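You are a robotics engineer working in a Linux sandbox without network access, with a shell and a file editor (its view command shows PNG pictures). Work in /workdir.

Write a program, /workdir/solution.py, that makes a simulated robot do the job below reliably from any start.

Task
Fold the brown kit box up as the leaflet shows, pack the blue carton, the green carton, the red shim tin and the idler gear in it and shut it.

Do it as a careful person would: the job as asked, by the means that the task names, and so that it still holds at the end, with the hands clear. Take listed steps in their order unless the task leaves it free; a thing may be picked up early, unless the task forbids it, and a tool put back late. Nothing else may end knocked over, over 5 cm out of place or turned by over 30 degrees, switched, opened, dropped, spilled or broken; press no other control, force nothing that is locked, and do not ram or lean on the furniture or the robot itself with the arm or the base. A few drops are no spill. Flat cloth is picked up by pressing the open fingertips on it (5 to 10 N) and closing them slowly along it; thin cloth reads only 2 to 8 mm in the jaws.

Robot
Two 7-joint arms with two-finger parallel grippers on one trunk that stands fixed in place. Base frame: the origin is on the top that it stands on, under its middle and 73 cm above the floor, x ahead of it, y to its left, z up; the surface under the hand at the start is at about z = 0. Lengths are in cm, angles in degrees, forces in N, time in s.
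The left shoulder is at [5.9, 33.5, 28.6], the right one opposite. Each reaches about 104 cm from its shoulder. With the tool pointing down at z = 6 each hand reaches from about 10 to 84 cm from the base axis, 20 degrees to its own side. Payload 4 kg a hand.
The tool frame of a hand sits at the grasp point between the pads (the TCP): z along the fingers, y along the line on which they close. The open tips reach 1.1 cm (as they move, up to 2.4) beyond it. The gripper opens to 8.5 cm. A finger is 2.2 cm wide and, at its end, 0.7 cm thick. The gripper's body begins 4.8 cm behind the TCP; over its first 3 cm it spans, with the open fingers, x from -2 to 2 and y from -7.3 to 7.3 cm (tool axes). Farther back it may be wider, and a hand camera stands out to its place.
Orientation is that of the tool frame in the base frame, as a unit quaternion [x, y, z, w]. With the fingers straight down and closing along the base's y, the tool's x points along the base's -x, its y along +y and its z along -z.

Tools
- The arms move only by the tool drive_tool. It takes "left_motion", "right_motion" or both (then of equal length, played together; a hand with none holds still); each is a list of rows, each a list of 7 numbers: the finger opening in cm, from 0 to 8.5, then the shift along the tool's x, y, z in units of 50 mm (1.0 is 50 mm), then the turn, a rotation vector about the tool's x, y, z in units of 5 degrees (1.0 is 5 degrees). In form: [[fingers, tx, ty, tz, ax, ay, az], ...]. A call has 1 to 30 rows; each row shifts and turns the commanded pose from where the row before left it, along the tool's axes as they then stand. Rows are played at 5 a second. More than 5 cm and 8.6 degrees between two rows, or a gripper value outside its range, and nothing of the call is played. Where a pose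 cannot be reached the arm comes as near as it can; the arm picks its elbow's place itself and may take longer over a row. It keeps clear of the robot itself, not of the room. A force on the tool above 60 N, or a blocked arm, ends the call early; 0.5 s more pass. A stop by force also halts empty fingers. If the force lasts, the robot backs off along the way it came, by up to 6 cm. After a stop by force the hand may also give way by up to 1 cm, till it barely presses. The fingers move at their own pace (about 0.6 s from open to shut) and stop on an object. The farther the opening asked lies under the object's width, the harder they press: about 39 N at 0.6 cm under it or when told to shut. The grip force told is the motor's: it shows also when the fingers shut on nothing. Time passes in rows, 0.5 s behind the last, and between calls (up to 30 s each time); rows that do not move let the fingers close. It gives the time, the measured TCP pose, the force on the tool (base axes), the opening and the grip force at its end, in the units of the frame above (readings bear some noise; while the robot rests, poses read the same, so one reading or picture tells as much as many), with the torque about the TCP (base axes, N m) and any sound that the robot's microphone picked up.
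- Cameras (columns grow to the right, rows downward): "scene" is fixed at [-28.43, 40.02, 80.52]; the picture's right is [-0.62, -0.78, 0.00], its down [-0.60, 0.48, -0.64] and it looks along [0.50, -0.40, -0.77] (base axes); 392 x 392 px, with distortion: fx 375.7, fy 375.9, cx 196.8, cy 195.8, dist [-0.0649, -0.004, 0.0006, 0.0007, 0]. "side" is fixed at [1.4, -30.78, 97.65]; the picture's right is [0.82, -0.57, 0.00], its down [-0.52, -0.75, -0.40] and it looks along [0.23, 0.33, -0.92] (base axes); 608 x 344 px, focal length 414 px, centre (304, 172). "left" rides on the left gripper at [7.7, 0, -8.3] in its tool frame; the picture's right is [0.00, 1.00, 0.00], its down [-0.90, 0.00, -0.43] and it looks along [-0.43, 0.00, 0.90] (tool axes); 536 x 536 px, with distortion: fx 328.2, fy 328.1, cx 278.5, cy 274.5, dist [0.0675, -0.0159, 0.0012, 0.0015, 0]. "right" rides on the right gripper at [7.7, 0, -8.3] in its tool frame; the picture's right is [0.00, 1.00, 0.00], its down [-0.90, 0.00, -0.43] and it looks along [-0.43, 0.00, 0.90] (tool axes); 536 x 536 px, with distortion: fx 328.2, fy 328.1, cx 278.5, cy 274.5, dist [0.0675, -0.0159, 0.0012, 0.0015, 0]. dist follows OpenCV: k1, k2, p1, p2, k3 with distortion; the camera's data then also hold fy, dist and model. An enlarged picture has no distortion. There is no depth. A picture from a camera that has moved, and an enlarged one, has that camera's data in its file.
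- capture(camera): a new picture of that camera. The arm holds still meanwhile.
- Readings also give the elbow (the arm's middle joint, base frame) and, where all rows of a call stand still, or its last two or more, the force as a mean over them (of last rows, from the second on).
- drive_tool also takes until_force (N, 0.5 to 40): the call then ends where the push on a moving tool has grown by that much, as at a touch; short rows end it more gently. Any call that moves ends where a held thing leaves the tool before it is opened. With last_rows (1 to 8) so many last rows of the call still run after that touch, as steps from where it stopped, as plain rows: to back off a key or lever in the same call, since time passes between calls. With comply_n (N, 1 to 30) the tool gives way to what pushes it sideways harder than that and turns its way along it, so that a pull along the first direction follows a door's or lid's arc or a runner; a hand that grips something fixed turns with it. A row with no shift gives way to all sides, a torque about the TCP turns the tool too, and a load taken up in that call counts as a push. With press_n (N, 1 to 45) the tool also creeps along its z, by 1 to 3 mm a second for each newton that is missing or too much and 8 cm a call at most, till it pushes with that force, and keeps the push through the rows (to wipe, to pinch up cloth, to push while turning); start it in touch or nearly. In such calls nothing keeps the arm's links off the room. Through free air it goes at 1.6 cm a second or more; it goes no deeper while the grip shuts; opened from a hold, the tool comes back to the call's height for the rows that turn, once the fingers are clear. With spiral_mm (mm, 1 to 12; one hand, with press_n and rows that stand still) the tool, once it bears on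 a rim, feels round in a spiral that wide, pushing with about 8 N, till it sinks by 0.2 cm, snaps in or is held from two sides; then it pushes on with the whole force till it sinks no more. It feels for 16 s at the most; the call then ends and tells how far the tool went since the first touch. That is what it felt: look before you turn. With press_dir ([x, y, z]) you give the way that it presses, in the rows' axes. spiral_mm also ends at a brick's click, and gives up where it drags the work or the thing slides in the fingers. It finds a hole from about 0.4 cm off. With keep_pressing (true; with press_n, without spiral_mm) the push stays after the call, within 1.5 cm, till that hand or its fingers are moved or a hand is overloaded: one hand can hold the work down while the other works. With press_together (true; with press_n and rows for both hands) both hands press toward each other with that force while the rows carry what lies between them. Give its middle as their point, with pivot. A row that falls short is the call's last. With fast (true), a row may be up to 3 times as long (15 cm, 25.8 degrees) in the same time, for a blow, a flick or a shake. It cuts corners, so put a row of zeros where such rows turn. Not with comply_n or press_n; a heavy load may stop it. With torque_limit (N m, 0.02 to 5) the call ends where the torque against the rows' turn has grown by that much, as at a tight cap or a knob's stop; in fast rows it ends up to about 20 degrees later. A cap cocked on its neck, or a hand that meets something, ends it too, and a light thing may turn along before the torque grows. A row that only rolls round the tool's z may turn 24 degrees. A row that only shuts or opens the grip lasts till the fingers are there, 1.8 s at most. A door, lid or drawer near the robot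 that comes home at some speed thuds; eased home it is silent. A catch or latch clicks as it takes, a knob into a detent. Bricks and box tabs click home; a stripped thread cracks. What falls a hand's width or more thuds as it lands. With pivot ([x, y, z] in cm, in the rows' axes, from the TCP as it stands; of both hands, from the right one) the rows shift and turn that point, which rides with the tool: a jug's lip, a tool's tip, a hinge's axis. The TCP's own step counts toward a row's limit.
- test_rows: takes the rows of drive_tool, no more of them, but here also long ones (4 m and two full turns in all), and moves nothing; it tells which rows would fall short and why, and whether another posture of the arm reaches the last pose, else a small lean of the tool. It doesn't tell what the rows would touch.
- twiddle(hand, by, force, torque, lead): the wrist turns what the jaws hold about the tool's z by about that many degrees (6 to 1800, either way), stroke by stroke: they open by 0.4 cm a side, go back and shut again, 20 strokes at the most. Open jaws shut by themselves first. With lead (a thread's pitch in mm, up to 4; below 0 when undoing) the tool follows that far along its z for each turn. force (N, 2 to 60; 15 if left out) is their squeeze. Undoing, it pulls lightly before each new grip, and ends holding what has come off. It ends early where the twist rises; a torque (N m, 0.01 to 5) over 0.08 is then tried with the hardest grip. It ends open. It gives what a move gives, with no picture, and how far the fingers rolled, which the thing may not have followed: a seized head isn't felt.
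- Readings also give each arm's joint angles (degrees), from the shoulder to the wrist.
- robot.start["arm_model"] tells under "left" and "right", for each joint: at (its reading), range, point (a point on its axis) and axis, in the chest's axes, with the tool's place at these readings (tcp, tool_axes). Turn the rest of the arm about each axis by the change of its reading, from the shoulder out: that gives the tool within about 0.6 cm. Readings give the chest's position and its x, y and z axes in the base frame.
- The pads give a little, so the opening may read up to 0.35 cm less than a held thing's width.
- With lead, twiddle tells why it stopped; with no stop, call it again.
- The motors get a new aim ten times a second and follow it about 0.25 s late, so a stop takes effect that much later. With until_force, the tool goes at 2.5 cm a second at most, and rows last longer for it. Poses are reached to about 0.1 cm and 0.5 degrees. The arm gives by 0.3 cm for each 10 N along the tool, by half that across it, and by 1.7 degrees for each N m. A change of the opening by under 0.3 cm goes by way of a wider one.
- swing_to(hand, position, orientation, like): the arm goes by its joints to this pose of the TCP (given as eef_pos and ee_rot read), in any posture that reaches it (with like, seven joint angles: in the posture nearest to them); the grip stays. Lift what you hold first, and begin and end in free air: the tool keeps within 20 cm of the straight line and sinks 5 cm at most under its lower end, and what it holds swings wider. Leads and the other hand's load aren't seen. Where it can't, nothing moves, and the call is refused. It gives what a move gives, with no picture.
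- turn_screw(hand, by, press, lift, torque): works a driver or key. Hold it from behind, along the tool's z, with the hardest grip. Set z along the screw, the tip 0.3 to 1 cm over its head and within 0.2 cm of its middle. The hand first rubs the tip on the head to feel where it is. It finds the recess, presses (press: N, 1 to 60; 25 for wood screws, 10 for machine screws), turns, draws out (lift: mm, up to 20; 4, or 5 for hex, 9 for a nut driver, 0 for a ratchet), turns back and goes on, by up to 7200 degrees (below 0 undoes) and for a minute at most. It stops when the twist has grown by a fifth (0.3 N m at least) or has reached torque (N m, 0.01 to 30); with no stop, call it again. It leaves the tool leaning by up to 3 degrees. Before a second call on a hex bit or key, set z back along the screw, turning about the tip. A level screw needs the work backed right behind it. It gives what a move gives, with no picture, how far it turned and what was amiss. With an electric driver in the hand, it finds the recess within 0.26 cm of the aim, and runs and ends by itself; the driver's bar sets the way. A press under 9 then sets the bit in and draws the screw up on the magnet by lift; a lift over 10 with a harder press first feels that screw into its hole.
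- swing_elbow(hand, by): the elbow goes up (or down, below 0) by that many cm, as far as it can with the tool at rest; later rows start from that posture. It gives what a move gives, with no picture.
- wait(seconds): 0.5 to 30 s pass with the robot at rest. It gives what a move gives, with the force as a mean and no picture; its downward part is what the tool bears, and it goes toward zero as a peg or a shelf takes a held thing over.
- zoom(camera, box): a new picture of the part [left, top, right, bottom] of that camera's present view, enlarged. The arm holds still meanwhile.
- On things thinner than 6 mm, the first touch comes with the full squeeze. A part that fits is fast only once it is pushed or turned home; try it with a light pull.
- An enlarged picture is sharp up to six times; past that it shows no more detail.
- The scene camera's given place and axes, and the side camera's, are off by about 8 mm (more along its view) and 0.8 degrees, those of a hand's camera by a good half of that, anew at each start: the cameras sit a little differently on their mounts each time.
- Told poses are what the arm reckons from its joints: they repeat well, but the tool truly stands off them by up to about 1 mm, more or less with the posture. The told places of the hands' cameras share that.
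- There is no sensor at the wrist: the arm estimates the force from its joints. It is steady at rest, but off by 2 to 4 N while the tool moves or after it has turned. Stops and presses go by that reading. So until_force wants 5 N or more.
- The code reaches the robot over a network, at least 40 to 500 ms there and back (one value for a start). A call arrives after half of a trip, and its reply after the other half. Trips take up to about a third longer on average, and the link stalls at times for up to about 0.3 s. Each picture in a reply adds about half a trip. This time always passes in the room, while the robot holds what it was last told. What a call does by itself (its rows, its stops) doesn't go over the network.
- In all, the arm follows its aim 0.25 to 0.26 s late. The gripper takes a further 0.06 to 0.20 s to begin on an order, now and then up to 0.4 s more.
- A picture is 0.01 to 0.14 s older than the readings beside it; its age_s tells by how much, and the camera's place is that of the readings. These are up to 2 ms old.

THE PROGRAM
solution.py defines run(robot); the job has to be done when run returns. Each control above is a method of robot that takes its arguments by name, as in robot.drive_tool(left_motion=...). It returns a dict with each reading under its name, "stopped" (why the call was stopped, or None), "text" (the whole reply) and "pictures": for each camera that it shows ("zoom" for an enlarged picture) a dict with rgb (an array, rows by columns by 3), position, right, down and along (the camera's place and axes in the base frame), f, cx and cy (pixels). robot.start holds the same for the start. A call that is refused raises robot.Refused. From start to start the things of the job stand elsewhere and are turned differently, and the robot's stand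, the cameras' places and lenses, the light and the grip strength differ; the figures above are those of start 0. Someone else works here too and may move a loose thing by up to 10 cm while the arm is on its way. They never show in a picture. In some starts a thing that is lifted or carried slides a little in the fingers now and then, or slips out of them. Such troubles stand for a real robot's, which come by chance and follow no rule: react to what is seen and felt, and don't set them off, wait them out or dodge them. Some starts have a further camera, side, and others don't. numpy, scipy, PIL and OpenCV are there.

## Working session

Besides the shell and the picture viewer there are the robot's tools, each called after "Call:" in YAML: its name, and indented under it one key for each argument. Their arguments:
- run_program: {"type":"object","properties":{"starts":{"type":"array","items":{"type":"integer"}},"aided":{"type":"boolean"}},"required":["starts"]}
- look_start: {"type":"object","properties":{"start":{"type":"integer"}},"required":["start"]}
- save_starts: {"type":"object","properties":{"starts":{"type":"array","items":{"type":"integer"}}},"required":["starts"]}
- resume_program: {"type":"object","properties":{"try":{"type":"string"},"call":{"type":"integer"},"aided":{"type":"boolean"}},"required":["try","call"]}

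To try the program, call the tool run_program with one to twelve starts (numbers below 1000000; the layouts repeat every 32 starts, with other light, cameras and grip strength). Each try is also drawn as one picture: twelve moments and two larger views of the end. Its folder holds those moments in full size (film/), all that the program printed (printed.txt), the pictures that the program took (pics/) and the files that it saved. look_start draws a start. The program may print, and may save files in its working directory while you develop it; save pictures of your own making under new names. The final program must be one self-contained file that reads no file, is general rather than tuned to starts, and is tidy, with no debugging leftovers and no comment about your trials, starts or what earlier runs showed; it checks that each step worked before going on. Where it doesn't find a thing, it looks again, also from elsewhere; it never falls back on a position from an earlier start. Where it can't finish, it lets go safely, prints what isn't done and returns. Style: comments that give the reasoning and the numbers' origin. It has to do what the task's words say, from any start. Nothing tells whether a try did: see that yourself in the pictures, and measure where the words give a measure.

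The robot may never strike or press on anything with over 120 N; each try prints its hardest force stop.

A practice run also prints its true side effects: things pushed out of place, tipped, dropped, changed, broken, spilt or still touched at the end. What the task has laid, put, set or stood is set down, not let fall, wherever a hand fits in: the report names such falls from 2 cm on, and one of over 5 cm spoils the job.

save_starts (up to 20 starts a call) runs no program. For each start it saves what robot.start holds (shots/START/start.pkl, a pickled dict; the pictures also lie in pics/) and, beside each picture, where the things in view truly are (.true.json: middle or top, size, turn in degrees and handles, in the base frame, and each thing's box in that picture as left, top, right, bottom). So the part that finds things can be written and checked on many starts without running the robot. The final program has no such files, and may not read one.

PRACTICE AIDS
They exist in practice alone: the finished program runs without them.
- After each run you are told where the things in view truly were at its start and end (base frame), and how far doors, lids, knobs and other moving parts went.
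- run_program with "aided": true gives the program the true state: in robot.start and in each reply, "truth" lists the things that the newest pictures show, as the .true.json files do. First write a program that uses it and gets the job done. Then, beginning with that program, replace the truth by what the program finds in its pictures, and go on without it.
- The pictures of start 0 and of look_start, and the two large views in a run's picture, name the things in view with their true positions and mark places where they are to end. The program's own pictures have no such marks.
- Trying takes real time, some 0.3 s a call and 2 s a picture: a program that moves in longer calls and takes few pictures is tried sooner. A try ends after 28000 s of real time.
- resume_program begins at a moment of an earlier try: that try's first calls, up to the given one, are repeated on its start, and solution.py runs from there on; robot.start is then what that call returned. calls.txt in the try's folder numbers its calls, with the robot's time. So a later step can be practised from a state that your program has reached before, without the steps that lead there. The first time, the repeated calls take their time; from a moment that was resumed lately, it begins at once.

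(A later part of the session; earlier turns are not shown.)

View /workdir/v/a102.png

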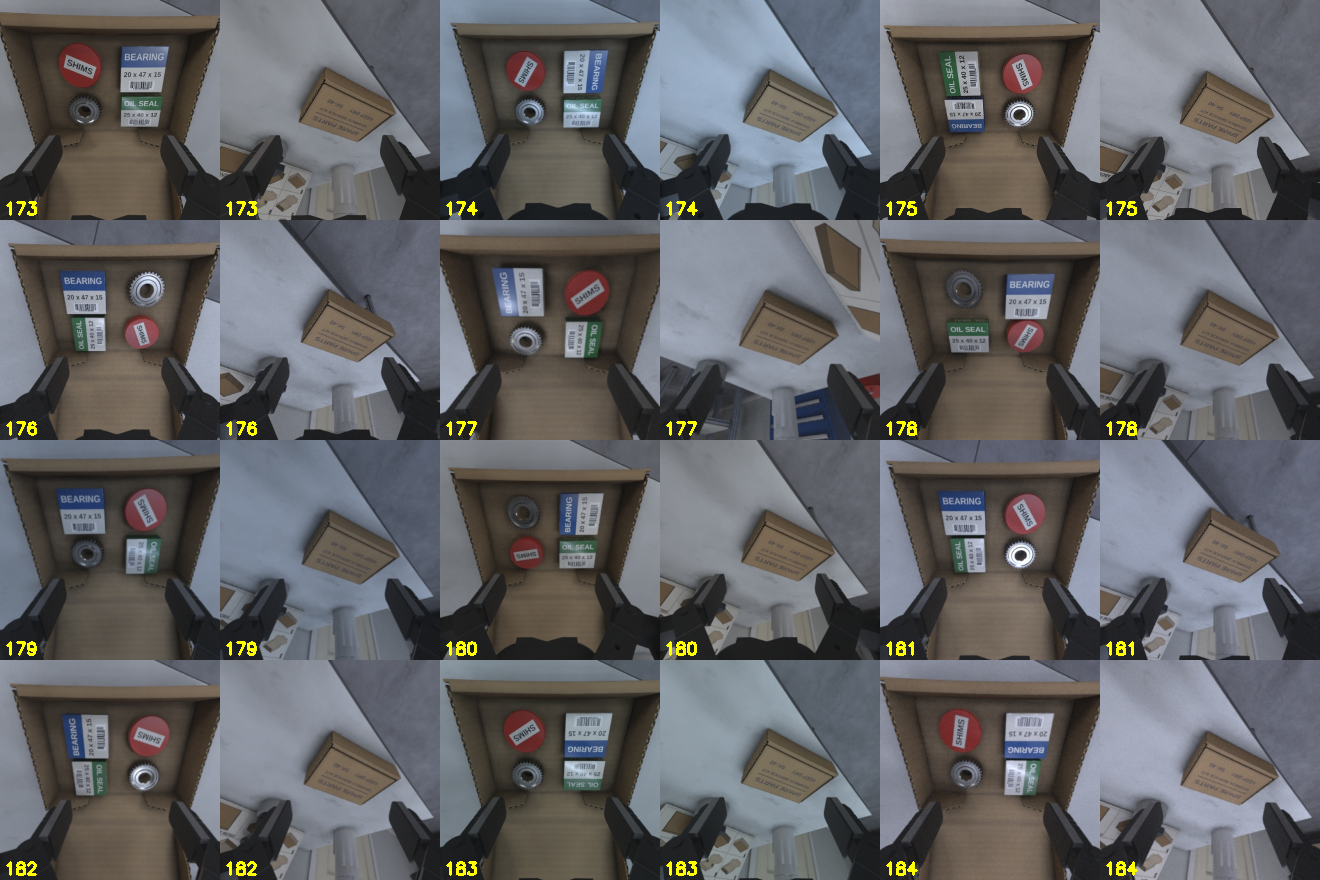

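Call:
run_program:
  starts: [185,186,187,188,189,190,191,192]

```text
start 185: the program ran to its end; ended at 602 s after 322 calls; force stops 0; side effects: none; picture: runs/103_start185/film.png
truly, at the start (base frame, cm): brown kit box middle [21.2, -4.7, 0.2], turned 82.0 degrees; blue carton middle [26.1, -29.7, 1.0], turned 64.0 degrees; brown kit box inside top [21.0, -4.7, 0.3], turned 82.0 degrees; green carton middle [-0.1, -23.8, 0.9], turned 98.0 degrees; red shim tin middle [18.1, 18.5, 0.9], turned 104.0 degrees; idler gear middle [7.8, 15.0, 0.9], turned -94.0 degrees; brown kit box right front ear middle [31.9, 5.2, 0.2], turned to -0.0 degrees (shut 90.0, open 0.0); brown kit box inner wall middle [35.1, -6.6, 0.2], turned to -0.0 degrees (shut 90.0, open 0.0); brown kit box wall top middle [32.6, -6.3, 0.2], turned to -0.0 degrees (shut 90.0, open 0.0); brown kit box front wall middle [30.2, -6.0, 0.2], turned to -0.0 degrees (shut 90.0, open 0.0); brown kit box left front ear middle [28.8, -17.2, 0.2], turned to -0.0 degrees (shut 90.0, open 0.0); brown kit box right side middle [22.7, 6.5, 0.2], turned to 0.0 degrees (shut 90.0, open 0.0); brown kit box left side middle [19.6, -15.9, 0.2], turned to 0.0 degrees (shut 90.0, open 0.0); brown kit box right back ear middle [13.8, 7.7, 0.2], turned to 0.0 degrees (shut 90.0, open 0.0); brown kit box back wall middle [12.2, -3.5, 0.2], turned to -0.0 degrees (shut 90.0, open 0.0); brown kit box left back ear middle [10.7, -14.6, 0.2], turned to 0.0 degrees (shut 90.0, open 0.0)
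truly, at the end (base frame, cm): brown kit box middle [31.2, -1.2, 0.2], turned 110.0 degrees; blue carton middle [27.1, 1.5, 1.3], turned 110.0 degrees; brown kit box inside top [31.1, -1.3, 0.3], turned 110.0 degrees; green carton middle [35.1, -3.6, 1.2], turned 19.0 degrees; red shim tin middle [29.4, -5.6, 1.2], turned 153.0 degrees; idler gear middle [32.5, 3.3, 1.2], turned -34.0 degrees; brown kit box left lid wing middle [33.7, -9.4, 2.7], turned to 94.9 degrees (shut 90.0, open 0.0); brown kit box left side middle [34.4, -9.8, 2.3], turned to 90.2 degrees (shut 90.0, open 0.0); brown kit box right front ear middle [35.2, 7.1, 2.3], turned to 89.6 degrees (shut 90.0, open 0.0); brown kit box wall top middle [37.4, 1.0, 4.4], turned to 92.7 degrees (shut 90.0, open 0.0); brown kit box left front ear middle [39.6, -5.0, 2.3], turned to 89.5 degrees (shut 90.0, open 0.0); brown kit box front wall middle [37.8, 1.1, 2.3], turned to 89.3 degrees (shut 90.0, open 0.0); brown kit box right lid wing middle [27.9, 6.7, 2.7], turned to 95.0 degrees (shut 90.0, open 0.0); brown kit box right side middle [28.1, 7.4, 2.3], turned to 90.3 degrees (shut 90.0, open 0.0); brown kit box lid flap middle [36.7, 0.8, 2.5], turned to 85.4 degrees (shut 90.0, open 0.0); brown kit box inner wall middle [37.1, 0.9, 2.3], turned to 86.3 degrees (shut 90.0, open 0.0)
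truly, parts that move: brown kit box right front ear turns from 90 (shut) to 0 (open) degrees: -0 at the start, -68.5 to 160.7 on the way, 89.6 at the end; brown kit box inner wall turns from 90 (shut) to 0 (open) degrees: -0 at the start, -0 to 108.5 on the way, 86.3 at the end; brown kit box wall top turns from 90 (shut) to 0 (open) degrees: -0 at the start, -0 to 97.6 on the way, 92.7 at the end; brown kit box front wall turns from 90 (shut) to 0 (open) degrees: -0 at the start, -0 to 90.7 on the way, 89.3 at the end; brown kit box left front ear turns from 90 (shut) to 0 (open) degrees: -0 at the start, -70.2 to 160.1 on the way, 89.5 at the end; brown kit box right side turns from 90 (shut) to 0 (open) degrees: 0 at the start, -0.1 to 157.7 on the way, 90.3 at the end; brown kit box left side turns from 90 (shut) to 0 (open) degrees: 0 at the start, 0 to 158.2 on the way, 90.2 at the end; brown kit box right back ear turns from 90 (shut) to 0 (open) degrees: 0 at the start, -68.4 to 165 on the way, 89.4 at the end
The box is folded, packed and shut.

start 186: the program ran to its end; ended at 605 s after 306 calls; force stops 0; side effects: none; picture: runs/103_start186/film.png
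truly, at the start (base frame, cm): brown kit box middle [23.6, 1.4, 0.2], turned 84.0 degrees; blue carton middle [28.5, -28.8, 1.0], turned -161.0 degrees; brown kit box inside top [23.4, 1.4, 0.3], turned 84.0 degrees; green carton middle [25.1, -18.1, 0.9], turned -145.0 degrees; red shim tin middle [20.0, 34.2, 0.9], turned 7.0 degrees; idler gear middle [28.6, 20.2, 0.9], turned 145.0 degrees; brown kit box left front ear middle [31.6, -10.8, 0.2], turned to -0.0 degrees (shut 90.0, open 0.0); brown kit box right front ear middle [34.0, 11.7, 0.2], turned to -0.0 degrees (shut 90.0, open 0.0); brown kit box inner wall middle [37.5, 0.0, 0.2], turned to 0.0 degrees (shut 90.0, open 0.0); brown kit box wall top middle [35.1, 0.2, 0.2], turned to -0.0 degrees (shut 90.0, open 0.0); brown kit box front wall middle [32.6, 0.5, 0.2], turned to -0.0 degrees (shut 90.0, open 0.0); brown kit box left side middle [22.4, -9.8, 0.2], turned to 0.0 degrees (shut 90.0, open 0.0); brown kit box right side middle [24.7, 12.7, 0.2], turned to 0.0 degrees (shut 90.0, open 0.0); brown kit box left back ear middle [13.5, -8.9, 0.2], turned to 0.0 degrees (shut 90.0, open 0.0); brown kit box right back ear middle [15.8, 13.6, 0.2], turned to 0.0 degrees (shut 90.0, open 0.0); brown kit box back wall middle [14.5, 2.4, 0.2], turned to -0.0 degrees (shut 90.0, open 0.0)
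truly, at the end (base frame, cm): brown kit box middle [30.9, -1.1, 0.2], turned 110.0 degrees; blue carton middle [26.3, 1.1, 1.3], turned -160.0 degrees; brown kit box inside top [30.7, -1.2, 0.3], turned 110.0 degrees; green carton middle [34.3, -3.8, 1.2], turned -161.0 degrees; red shim tin middle [28.8, -5.8, 1.2], turned 26.0 degrees; idler gear middle [31.9, 3.1, 1.2], turned -175.0 degrees; brown kit box left lid wing middle [33.3, -9.3, 2.7], turned to 95.4 degrees (shut 90.0, open 0.0); brown kit box right front ear middle [34.9, 7.2, 2.3], turned to 89.5 degrees (shut 90.0, open 0.0); brown kit box left side middle [34.0, -9.8, 2.3], turned to 89.3 degrees (shut 90.0, open 0.0); brown kit box wall top middle [37.1, 1.1, 4.5], turned to 90.5 degrees (shut 90.0, open 0.0); brown kit box left front ear middle [39.3, -5.0, 2.3], turned to 89.5 degrees (shut 90.0, open 0.0); brown kit box front wall middle [37.4, 1.2, 2.3], turned to 89.3 degrees (shut 90.0, open 0.0); brown kit box right lid wing middle [27.6, 6.8, 2.7], turned to 95.3 degrees (shut 90.0, open 0.0); brown kit box lid flap middle [36.3, 0.8, 2.5], turned to 85.7 degrees (shut 90.0, open 0.0); brown kit box right side middle [27.8, 7.5, 2.3], turned to 89.3 degrees (shut 90.0, open 0.0); brown kit box inner wall middle [36.7, 1.0, 2.3], turned to 88.5 degrees (shut 90.0, open 0.0)
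truly, parts that move: brown kit box left front ear turns from 90 (shut) to 0 (open) degrees: -0 at the start, -66.7 to 160.8 on the way, 89.5 at the end; brown kit box right front ear turns from 90 (shut) to 0 (open) degrees: -0 at the start, -69 to 161.1 on the way, 89.5 at the end; brown kit box inner wall turns from 90 (shut) to 0 (open) degrees: 0 at the start, 0 to 109.1 on the way, 88.5 at the end; brown kit box wall top turns from 90 (shut) to 0 (open) degrees: -0 at the start, -0 to 96.4 on the way, 90.5 at the end; brown kit box front wall turns from 90 (shut) to 0 (open) degrees: -0 at the start, -0 to 90.7 on the way, 89.3 at the end; brown kit box left side turns from 90 (shut) to 0 (open) degrees: 0 at the start, 0 to 157.2 on the way, 89.3 at the end; brown kit box right side turns from 90 (shut) to 0 (open) degrees: 0 at the start, 0 to 157.9 on the way, 89.3 at the end; brown kit box left back ear turns from 90 (shut) to 0 (open) degrees: 0 at the start, -66.7 to 164.5 on the way, 89.3 at the end
The box is folded, packed and shut.

start 187: the program ran to its end; ended at 574 s after 281 calls; force stops 0; side effects: none; picture: runs/103_start187/film.png
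truly, at the start (base frame, cm): brown kit box middle [25.5, -4.3, 0.2], turned 72.0 degrees; blue carton middle [12.3, -24.2, 1.0], turned 84.0 degrees; brown kit box inside top [25.3, -4.2, 0.3], turned 72.0 degrees; green carton middle [30.9, -31.0, 0.9], turned 8.0 degrees; red shim tin middle [10.1, 18.1, 0.9], turned 17.0 degrees; idler gear middle [28.8, 16.7, 0.9], turned 26.0 degrees; brown kit box right front ear middle [37.8, 3.6, 0.2], turned to -0.0 degrees (shut 90.0, open 0.0); brown kit box inner wall middle [38.8, -8.6, 0.2], turned to -0.0 degrees (shut 90.0, open 0.0); brown kit box wall top middle [36.4, -7.9, 0.2], turned to -0.0 degrees (shut 90.0, open 0.0); brown kit box front wall middle [34.1, -7.1, 0.2], turned to -0.0 degrees (shut 90.0, open 0.0); brown kit box right side middle [29.0, 6.5, 0.2], turned to 0.0 degrees (shut 90.0, open 0.0); brown kit box left front ear middle [30.8, -17.9, 0.2], turned to -0.0 degrees (shut 90.0, open 0.0); brown kit box right back ear middle [20.4, 9.3, 0.2], turned to 0.0 degrees (shut 90.0, open 0.0); brown kit box back wall middle [16.8, -1.4, 0.2], turned to -0.0 degrees (shut 90.0, open 0.0); brown kit box left side middle [21.9, -15.0, 0.2], turned to 0.0 degrees (shut 90.0, open 0.0); brown kit box right lid wing middle [11.7, 11.1, 0.2], turned to 0.0 degrees (shut 90.0, open 0.0)
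truly, at the end (base frame, cm): brown kit box middle [30.7, -1.4, 0.2], turned 109.0 degrees; blue carton middle [28.7, -5.9, 1.3], turned 20.0 degrees; brown kit box inside top [30.5, -1.5, 0.3], turned 109.0 degrees; green carton middle [34.2, -4.2, 1.2], turned 19.0 degrees; red shim tin middle [26.4, 1.2, 1.2], turned 56.0 degrees; idler gear middle [31.9, 3.0, 1.2], turned 66.0 degrees; brown kit box left lid wing middle [33.0, -9.7, 2.7], turned to 95.0 degrees (shut 90.0, open 0.0); brown kit box left side middle [33.7, -10.1, 2.3], turned to 89.4 degrees (shut 90.0, open 0.0); brown kit box right front ear middle [34.8, 6.8, 2.3], turned to 89.5 degrees (shut 90.0, open 0.0); brown kit box wall top middle [36.9, 0.7, 4.5], turned to 89.6 degrees (shut 90.0, open 0.0); brown kit box left front ear middle [39.0, -5.4, 2.3], turned to 89.5 degrees (shut 90.0, open 0.0); brown kit box front wall middle [37.2, 0.8, 2.3], turned to 89.3 degrees (shut 90.0, open 0.0); brown kit box right lid wing middle [27.4, 6.5, 2.7], turned to 95.1 degrees (shut 90.0, open 0.0); brown kit box right side middle [27.7, 7.2, 2.3], turned to 89.4 degrees (shut 90.0, open 0.0); brown kit box inner wall middle [36.6, 0.6, 2.3], turned to 89.4 degrees (shut 90.0, open 0.0); brown kit box lid flap middle [36.1, 0.4, 2.4], turned to 85.3 degrees (shut 90.0, open 0.0)
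truly, parts that move: brown kit box right front ear turns from 90 (shut) to 0 (open) degrees: -0 at the start, -69.4 to 161.4 on the way, 89.5 at the end; brown kit box inner wall turns from 90 (shut) to 0 (open) degrees: -0 at the start, -0 to 109.2 on the way, 89.4 at the end; brown kit box wall top turns from 90 (shut) to 0 (open) degrees: -0 at the start, -0 to 97.7 on the way, 89.6 at the end; brown kit box front wall turns from 90 (shut) to 0 (open) degrees: -0 at the start, -0 to 90.7 on the way, 89.3 at the end; brown kit box right side turns from 90 (shut) to 0 (open) degrees: 0 at the start, 0 to 158 on the way, 89.4 at the end; brown kit box left front ear turns from 90 (shut) to 0 (open) degrees: -0 at the start, -69.1 to 159.8 on the way, 89.5 at the end; brown kit box right back ear turns from 90 (shut) to 0 (open) degrees: 0 at the start, -69.4 to 162.8 on the way, 89.1 at the end; brown kit box back wall turns from 90 (shut) to 0 (open) degrees: -0 at the start, -0.6 to 90.6 on the way, 87.2 at the end
The box is folded, packed and shut.

start 188: the program ran to its end; ended at 548 s after 288 calls; force stops 0; side effects: none; picture: runs/103_start188/film.png
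truly, at the start (base frame, cm): brown kit box middle [24.5, -0.6, 0.2], turned 56.0 degrees; blue carton middle [0.7, -17.4, 1.0], turned 55.0 degrees; brown kit box inside top [24.4, -0.5, 0.3], turned 56.0 degrees; green carton middle [13.1, -22.6, 0.9], turned -67.0 degrees; red shim tin middle [20.4, 21.4, 0.9], turned -125.0 degrees; idler gear middle [24.0, 30.1, 0.9], turned 26.0 degrees; brown kit box right front ear middle [38.5, 3.7, 0.2], turned to -0.0 degrees (shut 90.0, open 0.0); brown kit box right side middle [30.8, 8.8, 0.2], turned to 0.0 degrees (shut 90.0, open 0.0); brown kit box inner wall middle [36.2, -8.4, 0.2], turned to 0.0 degrees (shut 90.0, open 0.0); brown kit box wall top middle [34.1, -7.0, 0.2], turned to -0.0 degrees (shut 90.0, open 0.0); brown kit box front wall middle [32.1, -5.6, 0.2], turned to -0.0 degrees (shut 90.0, open 0.0); brown kit box right back ear middle [23.3, 13.8, 0.2], turned to 0.0 degrees (shut 90.0, open 0.0); brown kit box left front ear middle [26.0, -15.1, 0.2], turned to -0.0 degrees (shut 90.0, open 0.0); brown kit box left side middle [18.2, -10.0, 0.2], turned to 0.0 degrees (shut 90.0, open 0.0); brown kit box right lid wing middle [15.3, 17.9, 0.2], turned to 0.0 degrees (shut 90.0, open 0.0); brown kit box back wall middle [16.9, 4.4, 0.2], turned to -0.0 degrees (shut 90.0, open 0.0)
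truly, at the end (base frame, cm): brown kit box middle [31.6, -1.2, 0.2], turned 108.0 degrees; blue carton middle [27.3, 1.4, 1.3], turned -71.0 degrees; brown kit box inside top [31.4, -1.3, 0.3], turned 108.0 degrees; green carton middle [29.5, -5.8, 1.2], turned -72.0 degrees; red shim tin middle [32.5, 2.9, 1.2], turned -87.0 degrees; idler gear middle [35.1, -3.9, 1.2], turned 42.0 degrees; brown kit box left lid wing middle [33.8, -9.5, 2.7], turned to 95.2 degrees (shut 90.0, open 0.0); brown kit box right front ear middle [35.8, 7.0, 2.3], turned to 89.5 degrees (shut 90.0, open 0.0); brown kit box left side middle [34.5, -9.9, 2.3], turned to 89.2 degrees (shut 90.0, open 0.0); brown kit box wall top middle [37.9, 0.8, 4.5], turned to 88.8 degrees (shut 90.0, open 0.0); brown kit box left front ear middle [39.9, -5.3, 2.3], turned to 89.5 degrees (shut 90.0, open 0.0); brown kit box right lid wing middle [28.5, 6.8, 2.7], turned to 93.7 degrees (shut 90.0, open 0.0); brown kit box right side middle [28.7, 7.5, 2.3], turned to 89.2 degrees (shut 90.0, open 0.0); brown kit box front wall middle [38.2, 1.0, 2.3], turned to 89.3 degrees (shut 90.0, open 0.0); brown kit box lid flap middle [37.1, 0.6, 2.5], turned to 85.8 degrees (shut 90.0, open 0.0); brown kit box inner wall middle [37.5, 0.7, 2.4], turned to 90.2 degrees (shut 90.0, open 0.0)
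truly, parts that move: brown kit box right front ear turns from 90 (shut) to 0 (open) degrees: -0 at the start, -69 to 159.2 on the way, 89.5 at the end; brown kit box right side turns from 90 (shut) to 0 (open) degrees: 0 at the start, -0.1 to 157.8 on the way, 89.2 at the end; brown kit box inner wall turns from 90 (shut) to 0 (open) degrees: 0 at the start, 0 to 110.8 on the way, 90.2 at the end; brown kit box wall top turns from 90 (shut) to 0 (open) degrees: -0 at the start, -0 to 97.7 on the way, 88.8 at the end; brown kit box front wall turns from 90 (shut) to 0 (open) degrees: -0 at the start, -0 to 90.7 on the way, 89.3 at the end; brown kit box right back ear turns from 90 (shut) to 0 (open) degrees: 0 at the start, -68.9 to 164.9 on the way, 89.3 at the end; brown kit box left front ear turns from 90 (shut) to 0 (open) degrees: -0 at the start, -71.7 to 161.6 on the way, 89.5 at the end; brown kit box left side turns from 90 (shut) to 0 (open) degrees: 0 at the start, 0 to 158.7 on the way, 89.2 at the end
The box is folded, packed and shut.

start 189: the program ran to its end; ended at 552 s after 278 calls; force stops 0; side effects: none; picture: runs/103_start189/film.png
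truly, at the start (base frame, cm): brown kit box middle [22.5, 0.5, 0.2], turned 95.0 degrees; blue carton middle [26.0, -25.8, 1.0], turned 0.0 degrees; brown kit box inside top [22.3, 0.4, 0.3], turned 95.0 degrees; green carton middle [17.7, -18.9, 0.9], turned 44.0 degrees; red shim tin middle [34.1, 27.4, 0.9], turned 35.0 degrees; idler gear middle [30.6, 35.8, 0.9], turned -81.0 degrees; brown kit box right front ear middle [30.8, 12.5, 0.2], turned to -0.0 degrees (shut 90.0, open 0.0); brown kit box left front ear middle [32.6, -10.0, 0.2], turned to -0.0 degrees (shut 90.0, open 0.0); brown kit box inner wall middle [36.4, 1.6, 0.2], turned to 0.0 degrees (shut 90.0, open 0.0); brown kit box wall top middle [34.0, 1.4, 0.2], turned to -0.0 degrees (shut 90.0, open 0.0); brown kit box front wall middle [31.5, 1.2, 0.2], turned to -0.0 degrees (shut 90.0, open 0.0); brown kit box left side middle [23.4, -10.8, 0.2], turned to 0.0 degrees (shut 90.0, open 0.0); brown kit box right side middle [21.5, 11.7, 0.2], turned to 0.0 degrees (shut 90.0, open 0.0); brown kit box left back ear middle [14.4, -11.5, 0.2], turned to 0.0 degrees (shut 90.0, open 0.0); brown kit box back wall middle [13.4, -0.3, 0.2], turned to -0.0 degrees (shut 90.0, open 0.0)
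truly, at the end (base frame, cm): brown kit box middle [31.1, -1.1, 0.2], turned 109.0 degrees; blue carton middle [26.5, 1.4, 1.3], turned 19.0 degrees; brown kit box inside top [30.9, -1.2, 0.3], turned 109.0 degrees; green carton middle [29.0, -5.6, 1.2], turned 19.0 degrees; red shim tin middle [32.3, 3.3, 1.2], turned 64.0 degrees; idler gear middle [34.7, -3.7, 1.2], turned -63.0 degrees; brown kit box left lid wing middle [33.4, -9.3, 2.8], turned to 95.4 degrees (shut 90.0, open 0.0); brown kit box right front ear middle [35.2, 7.2, 2.3], turned to 89.5 degrees (shut 90.0, open 0.0); brown kit box left side middle [34.1, -9.8, 2.3], turned to 89.2 degrees (shut 90.0, open 0.0); brown kit box wall top middle [37.4, 1.0, 4.5], turned to 83.8 degrees (shut 90.0, open 0.0); brown kit box left front ear middle [39.4, -5.1, 2.3], turned to 89.5 degrees (shut 90.0, open 0.0); brown kit box right lid wing middle [27.9, 6.8, 2.8], turned to 95.4 degrees (shut 90.0, open 0.0); brown kit box front wall middle [37.7, 1.1, 2.3], turned to 89.3 degrees (shut 90.0, open 0.0); brown kit box lid flap middle [36.6, 0.8, 2.6], turned to 86.1 degrees (shut 90.0, open 0.0); brown kit box right side middle [28.1, 7.6, 2.3], turned to 89.2 degrees (shut 90.0, open 0.0); brown kit box inner wall middle [37.0, 0.9, 2.4], turned to 95.2 degrees (shut 90.0, open 0.0)
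truly, parts that move: brown kit box right front ear turns from 90 (shut) to 0 (open) degrees: -0 at the start, -69 to 159.1 on the way, 89.5 at the end; brown kit box left front ear turns from 90 (shut) to 0 (open) degrees: -0 at the start, -69.1 to 160.8 on the way, 89.5 at the end; brown kit box inner wall turns from 90 (shut) to 0 (open) degrees: 0 at the start, 0 to 124.8 on the way, 95.2 at the end; brown kit box wall top turns from 90 (shut) to 0 (open) degrees: -0 at the start, -0 to 84.2 on the way, 83.8 at the end; brown kit box front wall turns from 90 (shut) to 0 (open) degrees: -0 at the start, -0 to 90.7 on the way, 89.3 at the end; brown kit box left side turns from 90 (shut) to 0 (open) degrees: 0 at the start, 0 to 157.9 on the way, 89.2 at the end; brown kit box right side turns from 90 (shut) to 0 (open) degrees: 0 at the start, 0 to 157.8 on the way, 89.2 at the end; brown kit box left back ear turns from 90 (shut) to 0 (open) degrees: 0 at the start, -69.1 to 162.7 on the way, 89.5 at the end
The box is folded, packed and shut.

start 190: the program ran to its end; ended at 652 s after 291 calls; force stops 0; side effects: none; picture: runs/103_start190/film.png
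truly, at the start (base frame, cm): brown kit box middle [22.5, -3.1, 0.2], turned 94.0 degrees; blue carton middle [26.1, -23.5, 1.0], turned -50.0 degrees; brown kit box inside top [22.4, -3.1, 0.3], turned 94.0 degrees; green carton middle [14.9, -26.7, 0.9], turned 32.0 degrees; red shim tin middle [18.8, 22.3, 0.9], turned 95.0 degrees; idler gear middle [31.4, 20.5, 0.9], turned -54.0 degrees; brown kit box right front ear middle [31.0, 8.8, 0.2], turned to -0.0 degrees (shut 90.0, open 0.0); brown kit box inner wall middle [36.5, -2.1, 0.2], turned to 0.0 degrees (shut 90.0, open 0.0); brown kit box wall top middle [34.1, -2.3, 0.2], turned to -0.0 degrees (shut 90.0, open 0.0); brown kit box front wall middle [31.6, -2.5, 0.2], turned to -0.0 degrees (shut 90.0, open 0.0); brown kit box right side middle [21.7, 8.2, 0.2], turned to 0.0 degrees (shut 90.0, open 0.0); brown kit box left front ear middle [32.6, -13.7, 0.2], turned to -0.0 degrees (shut 90.0, open 0.0); brown kit box right back ear middle [12.7, 7.5, 0.2], turned to 0.0 degrees (shut 90.0, open 0.0); brown kit box left side middle [23.3, -14.4, 0.2], turned to 0.0 degrees (shut 90.0, open 0.0); brown kit box back wall middle [13.5, -3.8, 0.2], turned to -0.0 degrees (shut 90.0, open 0.0)
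truly, at the end (base frame, cm): brown kit box middle [30.9, -1.3, 0.2], turned 110.0 degrees; blue carton middle [34.6, -3.7, 1.3], turned -70.0 degrees; brown kit box inside top [30.7, -1.4, 0.3], turned 110.0 degrees; green carton middle [28.7, -5.8, 1.2], turned 20.0 degrees; red shim tin middle [26.3, 1.2, 1.2], turned 128.0 degrees; idler gear middle [32.0, 3.1, 1.2], turned -25.0 degrees; brown kit box right front ear middle [34.9, 7.0, 2.3], turned to 89.5 degrees (shut 90.0, open 0.0); brown kit box left lid wing middle [33.3, -9.5, 2.8], turned to 95.6 degrees (shut 90.0, open 0.0); brown kit box left side middle [34.0, -10.0, 2.3], turned to 89.2 degrees (shut 90.0, open 0.0); brown kit box wall top middle [37.1, 0.9, 4.5], turned to 90.8 degrees (shut 90.0, open 0.0); brown kit box left front ear middle [39.3, -5.2, 2.3], turned to 89.5 degrees (shut 90.0, open 0.0); brown kit box front wall middle [37.4, 1.0, 2.3], turned to 89.3 degrees (shut 90.0, open 0.0); brown kit box right lid wing middle [27.6, 6.6, 2.8], turned to 95.2 degrees (shut 90.0, open 0.0); brown kit box lid flap middle [36.3, 0.6, 2.6], turned to 85.9 degrees (shut 90.0, open 0.0); brown kit box inner wall middle [36.7, 0.8, 2.3], turned to 88.3 degrees (shut 90.0, open 0.0); brown kit box right side middle [27.8, 7.3, 2.3], turned to 89.2 degrees (shut 90.0, open 0.0)
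truly, parts that move: brown kit box right front ear turns from 90 (shut) to 0 (open) degrees: -0 at the start, -68.2 to 161.1 on the way, 89.5 at the end; brown kit box inner wall turns from 90 (shut) to 0 (open) degrees: 0 at the start, 0 to 110.3 on the way, 88.3 at the end; brown kit box wall top turns from 90 (shut) to 0 (open) degrees: -0 at the start, -0 to 97.4 on the way, 90.8 at the end; brown kit box front wall turns from 90 (shut) to 0 (open) degrees: -0 at the start, -0 to 90.6 on the way, 89.3 at the end; brown kit box right side turns from 90 (shut) to 0 (open) degrees: 0 at the start, -0.1 to 157.6 on the way, 89.2 at the end; brown kit box left front ear turns from 90 (shut) to 0 (open) degrees: -0 at the start, -70.6 to 158.8 on the way, 89.5 at the end; brown kit box right back ear turns from 90 (shut) to 0 (open) degrees: 0 at the start, -68.2 to 167.2 on the way, 89.3 at the end; brown kit box left side turns from 90 (shut) to 0 (open) degrees: 0 at the start, 0 to 158.3 on the way, 89.2 at the end
Trouble while trying to pack the parts: the red shim tin has moved
The box is folded, packed and shut.

start 191: the program ran to its end; ended at 628 s after 279 calls; force stops 0; side effects: none; picture: runs/103_start191/film.png
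truly, at the start (base frame, cm): brown kit box middle [25.8, 4.1, 0.2], turned 92.0 degrees; blue carton middle [17.8, -17.1, 1.0], turned 82.0 degrees; brown kit box inside top [25.6, 4.0, 0.3], turned 92.0 degrees; green carton middle [8.0, -22.8, 0.9], turned -4.0 degrees; red shim tin middle [28.8, 34.9, 0.9], turned 161.0 degrees; idler gear middle [22.3, 24.4, 0.9], turned -35.0 degrees; brown kit box left front ear middle [35.5, -6.9, 0.2], turned to -0.0 degrees (shut 90.0, open 0.0); brown kit box inner wall middle [39.8, 4.6, 0.2], turned to -0.0 degrees (shut 90.0, open 0.0); brown kit box wall top middle [37.3, 4.5, 0.2], turned to -0.0 degrees (shut 90.0, open 0.0); brown kit box front wall middle [34.9, 4.4, 0.2], turned to -0.0 degrees (shut 90.0, open 0.0); brown kit box left side middle [26.2, -7.3, 0.2], turned to 0.0 degrees (shut 90.0, open 0.0); brown kit box right front ear middle [34.6, 15.7, 0.2], turned to -0.0 degrees (shut 90.0, open 0.0); brown kit box right side middle [25.4, 15.4, 0.2], turned to 0.0 degrees (shut 90.0, open 0.0); brown kit box left back ear middle [17.2, -7.6, 0.2], turned to 0.0 degrees (shut 90.0, open 0.0); brown kit box back wall middle [16.7, 3.7, 0.2], turned to -0.0 degrees (shut 90.0, open 0.0); brown kit box right back ear middle [16.4, 15.0, 0.2], turned to 0.0 degrees (shut 90.0, open 0.0)
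truly, at the end (base frame, cm): brown kit box middle [31.1, -1.2, 0.2], turned 110.0 degrees; blue carton middle [34.8, -3.9, 1.3], turned 110.0 degrees; brown kit box inside top [30.9, -1.2, 0.3], turned 110.0 degrees; green carton middle [29.5, -5.8, 1.2], turned -70.0 degrees; red shim tin middle [32.5, 3.2, 1.2], turned -178.0 degrees; idler gear middle [27.2, 1.3, 1.2], turned -5.0 degrees; brown kit box left lid wing middle [33.6, -9.4, 2.8], turned to 94.7 degrees (shut 90.0, open 0.0); brown kit box right front ear middle [35.1, 7.1, 2.3], turned to 89.5 degrees (shut 90.0, open 0.0); brown kit box left side middle [34.2, -9.8, 2.3], turned to 89.2 degrees (shut 90.0, open 0.0); brown kit box wall top middle [37.3, 1.1, 4.5], turned to 88.8 degrees (shut 90.0, open 0.0); brown kit box left front ear middle [39.5, -5.0, 2.3], turned to 89.5 degrees (shut 90.0, open 0.0); brown kit box front wall middle [37.6, 1.2, 2.3], turned to 89.3 degrees (shut 90.0, open 0.0); brown kit box lid flap middle [36.5, 0.8, 2.6], turned to 85.8 degrees (shut 90.0, open 0.0); brown kit box right lid wing middle [27.8, 6.7, 2.8], turned to 95.6 degrees (shut 90.0, open 0.0); brown kit box inner wall middle [36.9, 0.9, 2.4], turned to 90.3 degrees (shut 90.0, open 0.0); brown kit box right side middle [28.0, 7.5, 2.3], turned to 89.2 degrees (shut 90.0, open 0.0)
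truly, parts that move: brown kit box left front ear turns from 90 (shut) to 0 (open) degrees: -0 at the start, -68.2 to 159.4 on the way, 89.5 at the end; brown kit box inner wall turns from 90 (shut) to 0 (open) degrees: -0 at the start, -0 to 108.5 on the way, 90.3 at the end; brown kit box wall top turns from 90 (shut) to 0 (open) degrees: -0 at the start, -0 to 96.4 on the way, 88.8 at the end; brown kit box front wall turns from 90 (shut) to 0 (open) degrees: -0 at the start, -0 to 90.6 on the way, 89.3 at the end; brown kit box left side turns from 90 (shut) to 0 (open) degrees: 0 at the start, 0 to 157.6 on the way, 89.2 at the end; brown kit box right front ear turns from 90 (shut) to 0 (open) degrees: -0 at the start, -69.5 to 160.2 on the way, 89.5 at the end; brown kit box right side turns from 90 (shut) to 0 (open) degrees: 0 at the start, -0.1 to 158 on the way, 89.2 at the end; brown kit box left back ear turns from 90 (shut) to 0 (open) degrees: 0 at the start, -68.1 to 163 on the way, 89.3 at the end
The box is folded, packed and shut.

start 192: the program ran to its end; ended at 717 s after 383 calls; force stops 0; side effects: none; picture: runs/103_start192/film.png
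truly, at the start (base frame, cm): brown kit box middle [15.1, -2.5, 0.2], turned -106.0 degrees; blue carton middle [5.7, 23.5, 1.0], turned -67.0 degrees; brown kit box inside top [15.2, -2.5, 0.3], turned -106.0 degrees; green carton middle [17.5, 19.4, 0.9], turned 111.0 degrees; red shim tin middle [20.4, -21.4, 0.9], turned 103.0 degrees; idler gear middle [30.2, -24.5, 0.9], turned -14.0 degrees; leaflet middle [53.7, -2.6, 13.3], turned -88.0 degrees; brown kit box lid flap middle [39.8, -9.6, 0.2], turned to 0.0 degrees (shut 90.0, open 0.0); brown kit box left lid wing middle [35.1, 2.4, 0.2], turned to 0.0 degrees (shut 90.0, open 0.0); brown kit box right lid wing middle [29.4, -17.4, 0.2], turned to 0.0 degrees (shut 90.0, open 0.0); brown kit box lid middle [32.0, -7.4, 0.2], turned to -0.0 degrees (shut 90.0, open 0.0); brown kit box left back ear middle [26.9, 5.9, 0.2], turned to 0.0 degrees (shut 90.0, open 0.0); brown kit box right back ear middle [20.6, -15.8, 0.2], turned to 0.0 degrees (shut 90.0, open 0.0); brown kit box back wall middle [23.8, -5.0, 0.2], turned to -0.0 degrees (shut 90.0, open 0.0); brown kit box left side middle [18.2, 8.4, 0.2], turned to 0.0 degrees (shut 90.0, open 0.0)
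truly, at the end (base frame, cm): brown kit box middle [31.3, -1.2, 0.2], turned 110.0 degrees; blue carton middle [35.0, -3.8, 1.3], turned 20.0 degrees; brown kit box inside top [31.1, -1.2, 0.3], turned 110.0 degrees; green carton middle [29.5, -5.9, 1.2], turned 109.0 degrees; red shim tin middle [27.0, 1.2, 1.2], turned 102.0 degrees; idler gear middle [32.5, 3.1, 1.2], turned -4.0 degrees; brown kit box left lid wing middle [33.8, -9.4, 2.7], turned to 94.3 degrees (shut 90.0, open 0.0); brown kit box left side middle [34.4, -9.8, 2.3], turned to 90.2 degrees (shut 90.0, open 0.0); brown kit box right front ear middle [35.3, 7.1, 2.3], turned to 89.5 degrees (shut 90.0, open 0.0); brown kit box wall top middle [37.5, 1.1, 4.4], turned to 92.2 degrees (shut 90.0, open 0.0); brown kit box left front ear middle [39.7, -5.0, 2.3], turned to 89.5 degrees (shut 90.0, open 0.0); brown kit box front wall middle [37.8, 1.2, 2.3], turned to 89.3 degrees (shut 90.0, open 0.0); brown kit box lid flap middle [36.7, 0.8, 2.5], turned to 85.7 degrees (shut 90.0, open 0.0); brown kit box right lid wing middle [28.0, 6.7, 2.7], turned to 94.8 degrees (shut 90.0, open 0.0); brown kit box inner wall middle [37.2, 0.9, 2.3], turned to 86.8 degrees (shut 90.0, open 0.0); brown kit box right side middle [28.2, 7.4, 2.3], turned to 90.2 degrees (shut 90.0, open 0.0)
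truly, parts that move: brown kit box lid flap turns from 90 (shut) to 0 (open) degrees: 0 at the start, -1.9 to 101.4 on the way, 85.7 at the end; brown kit box left lid wing turns from 90 (shut) to 0 (open) degrees: 0 at the start, -0.1 to 172 on the way, 94.3 at the end; brown kit box right lid wing turns from 90 (shut) to 0 (open) degrees: 0 at the start, -0.2 to 172 on the way, 94.8 at the end; brown kit box lid turns from 90 (shut) to 0 (open) degrees: -0 at the start, -0.3 to 93.7 on the way, 93.7 at the end; brown kit box left back ear turns from 90 (shut) to 0 (open) degrees: 0 at the start, -68.5 to 161.8 on the way, 89.4 at the end; brown kit box right back ear turns from 90 (shut) to 0 (open) degrees: 0 at the start, -69.2 to 161.6 on the way, 89.4 at the end; brown kit box back wall turns from 90 (shut) to 0 (open) degrees: -0 at the start, -0.5 to 90.6 on the way, 87.1 at the end; brown kit box left side turns from 90 (shut) to 0 (open) degrees: 0 at the start, -0.1 to 157.7 on the way, 90.2 at the end
The box is folded, packed and shut.
```

```bash
cd /workdir; cmp solution.py final_102.py && echo "solution.py is the tested final"
```

```text
solution.py is the tested final
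```

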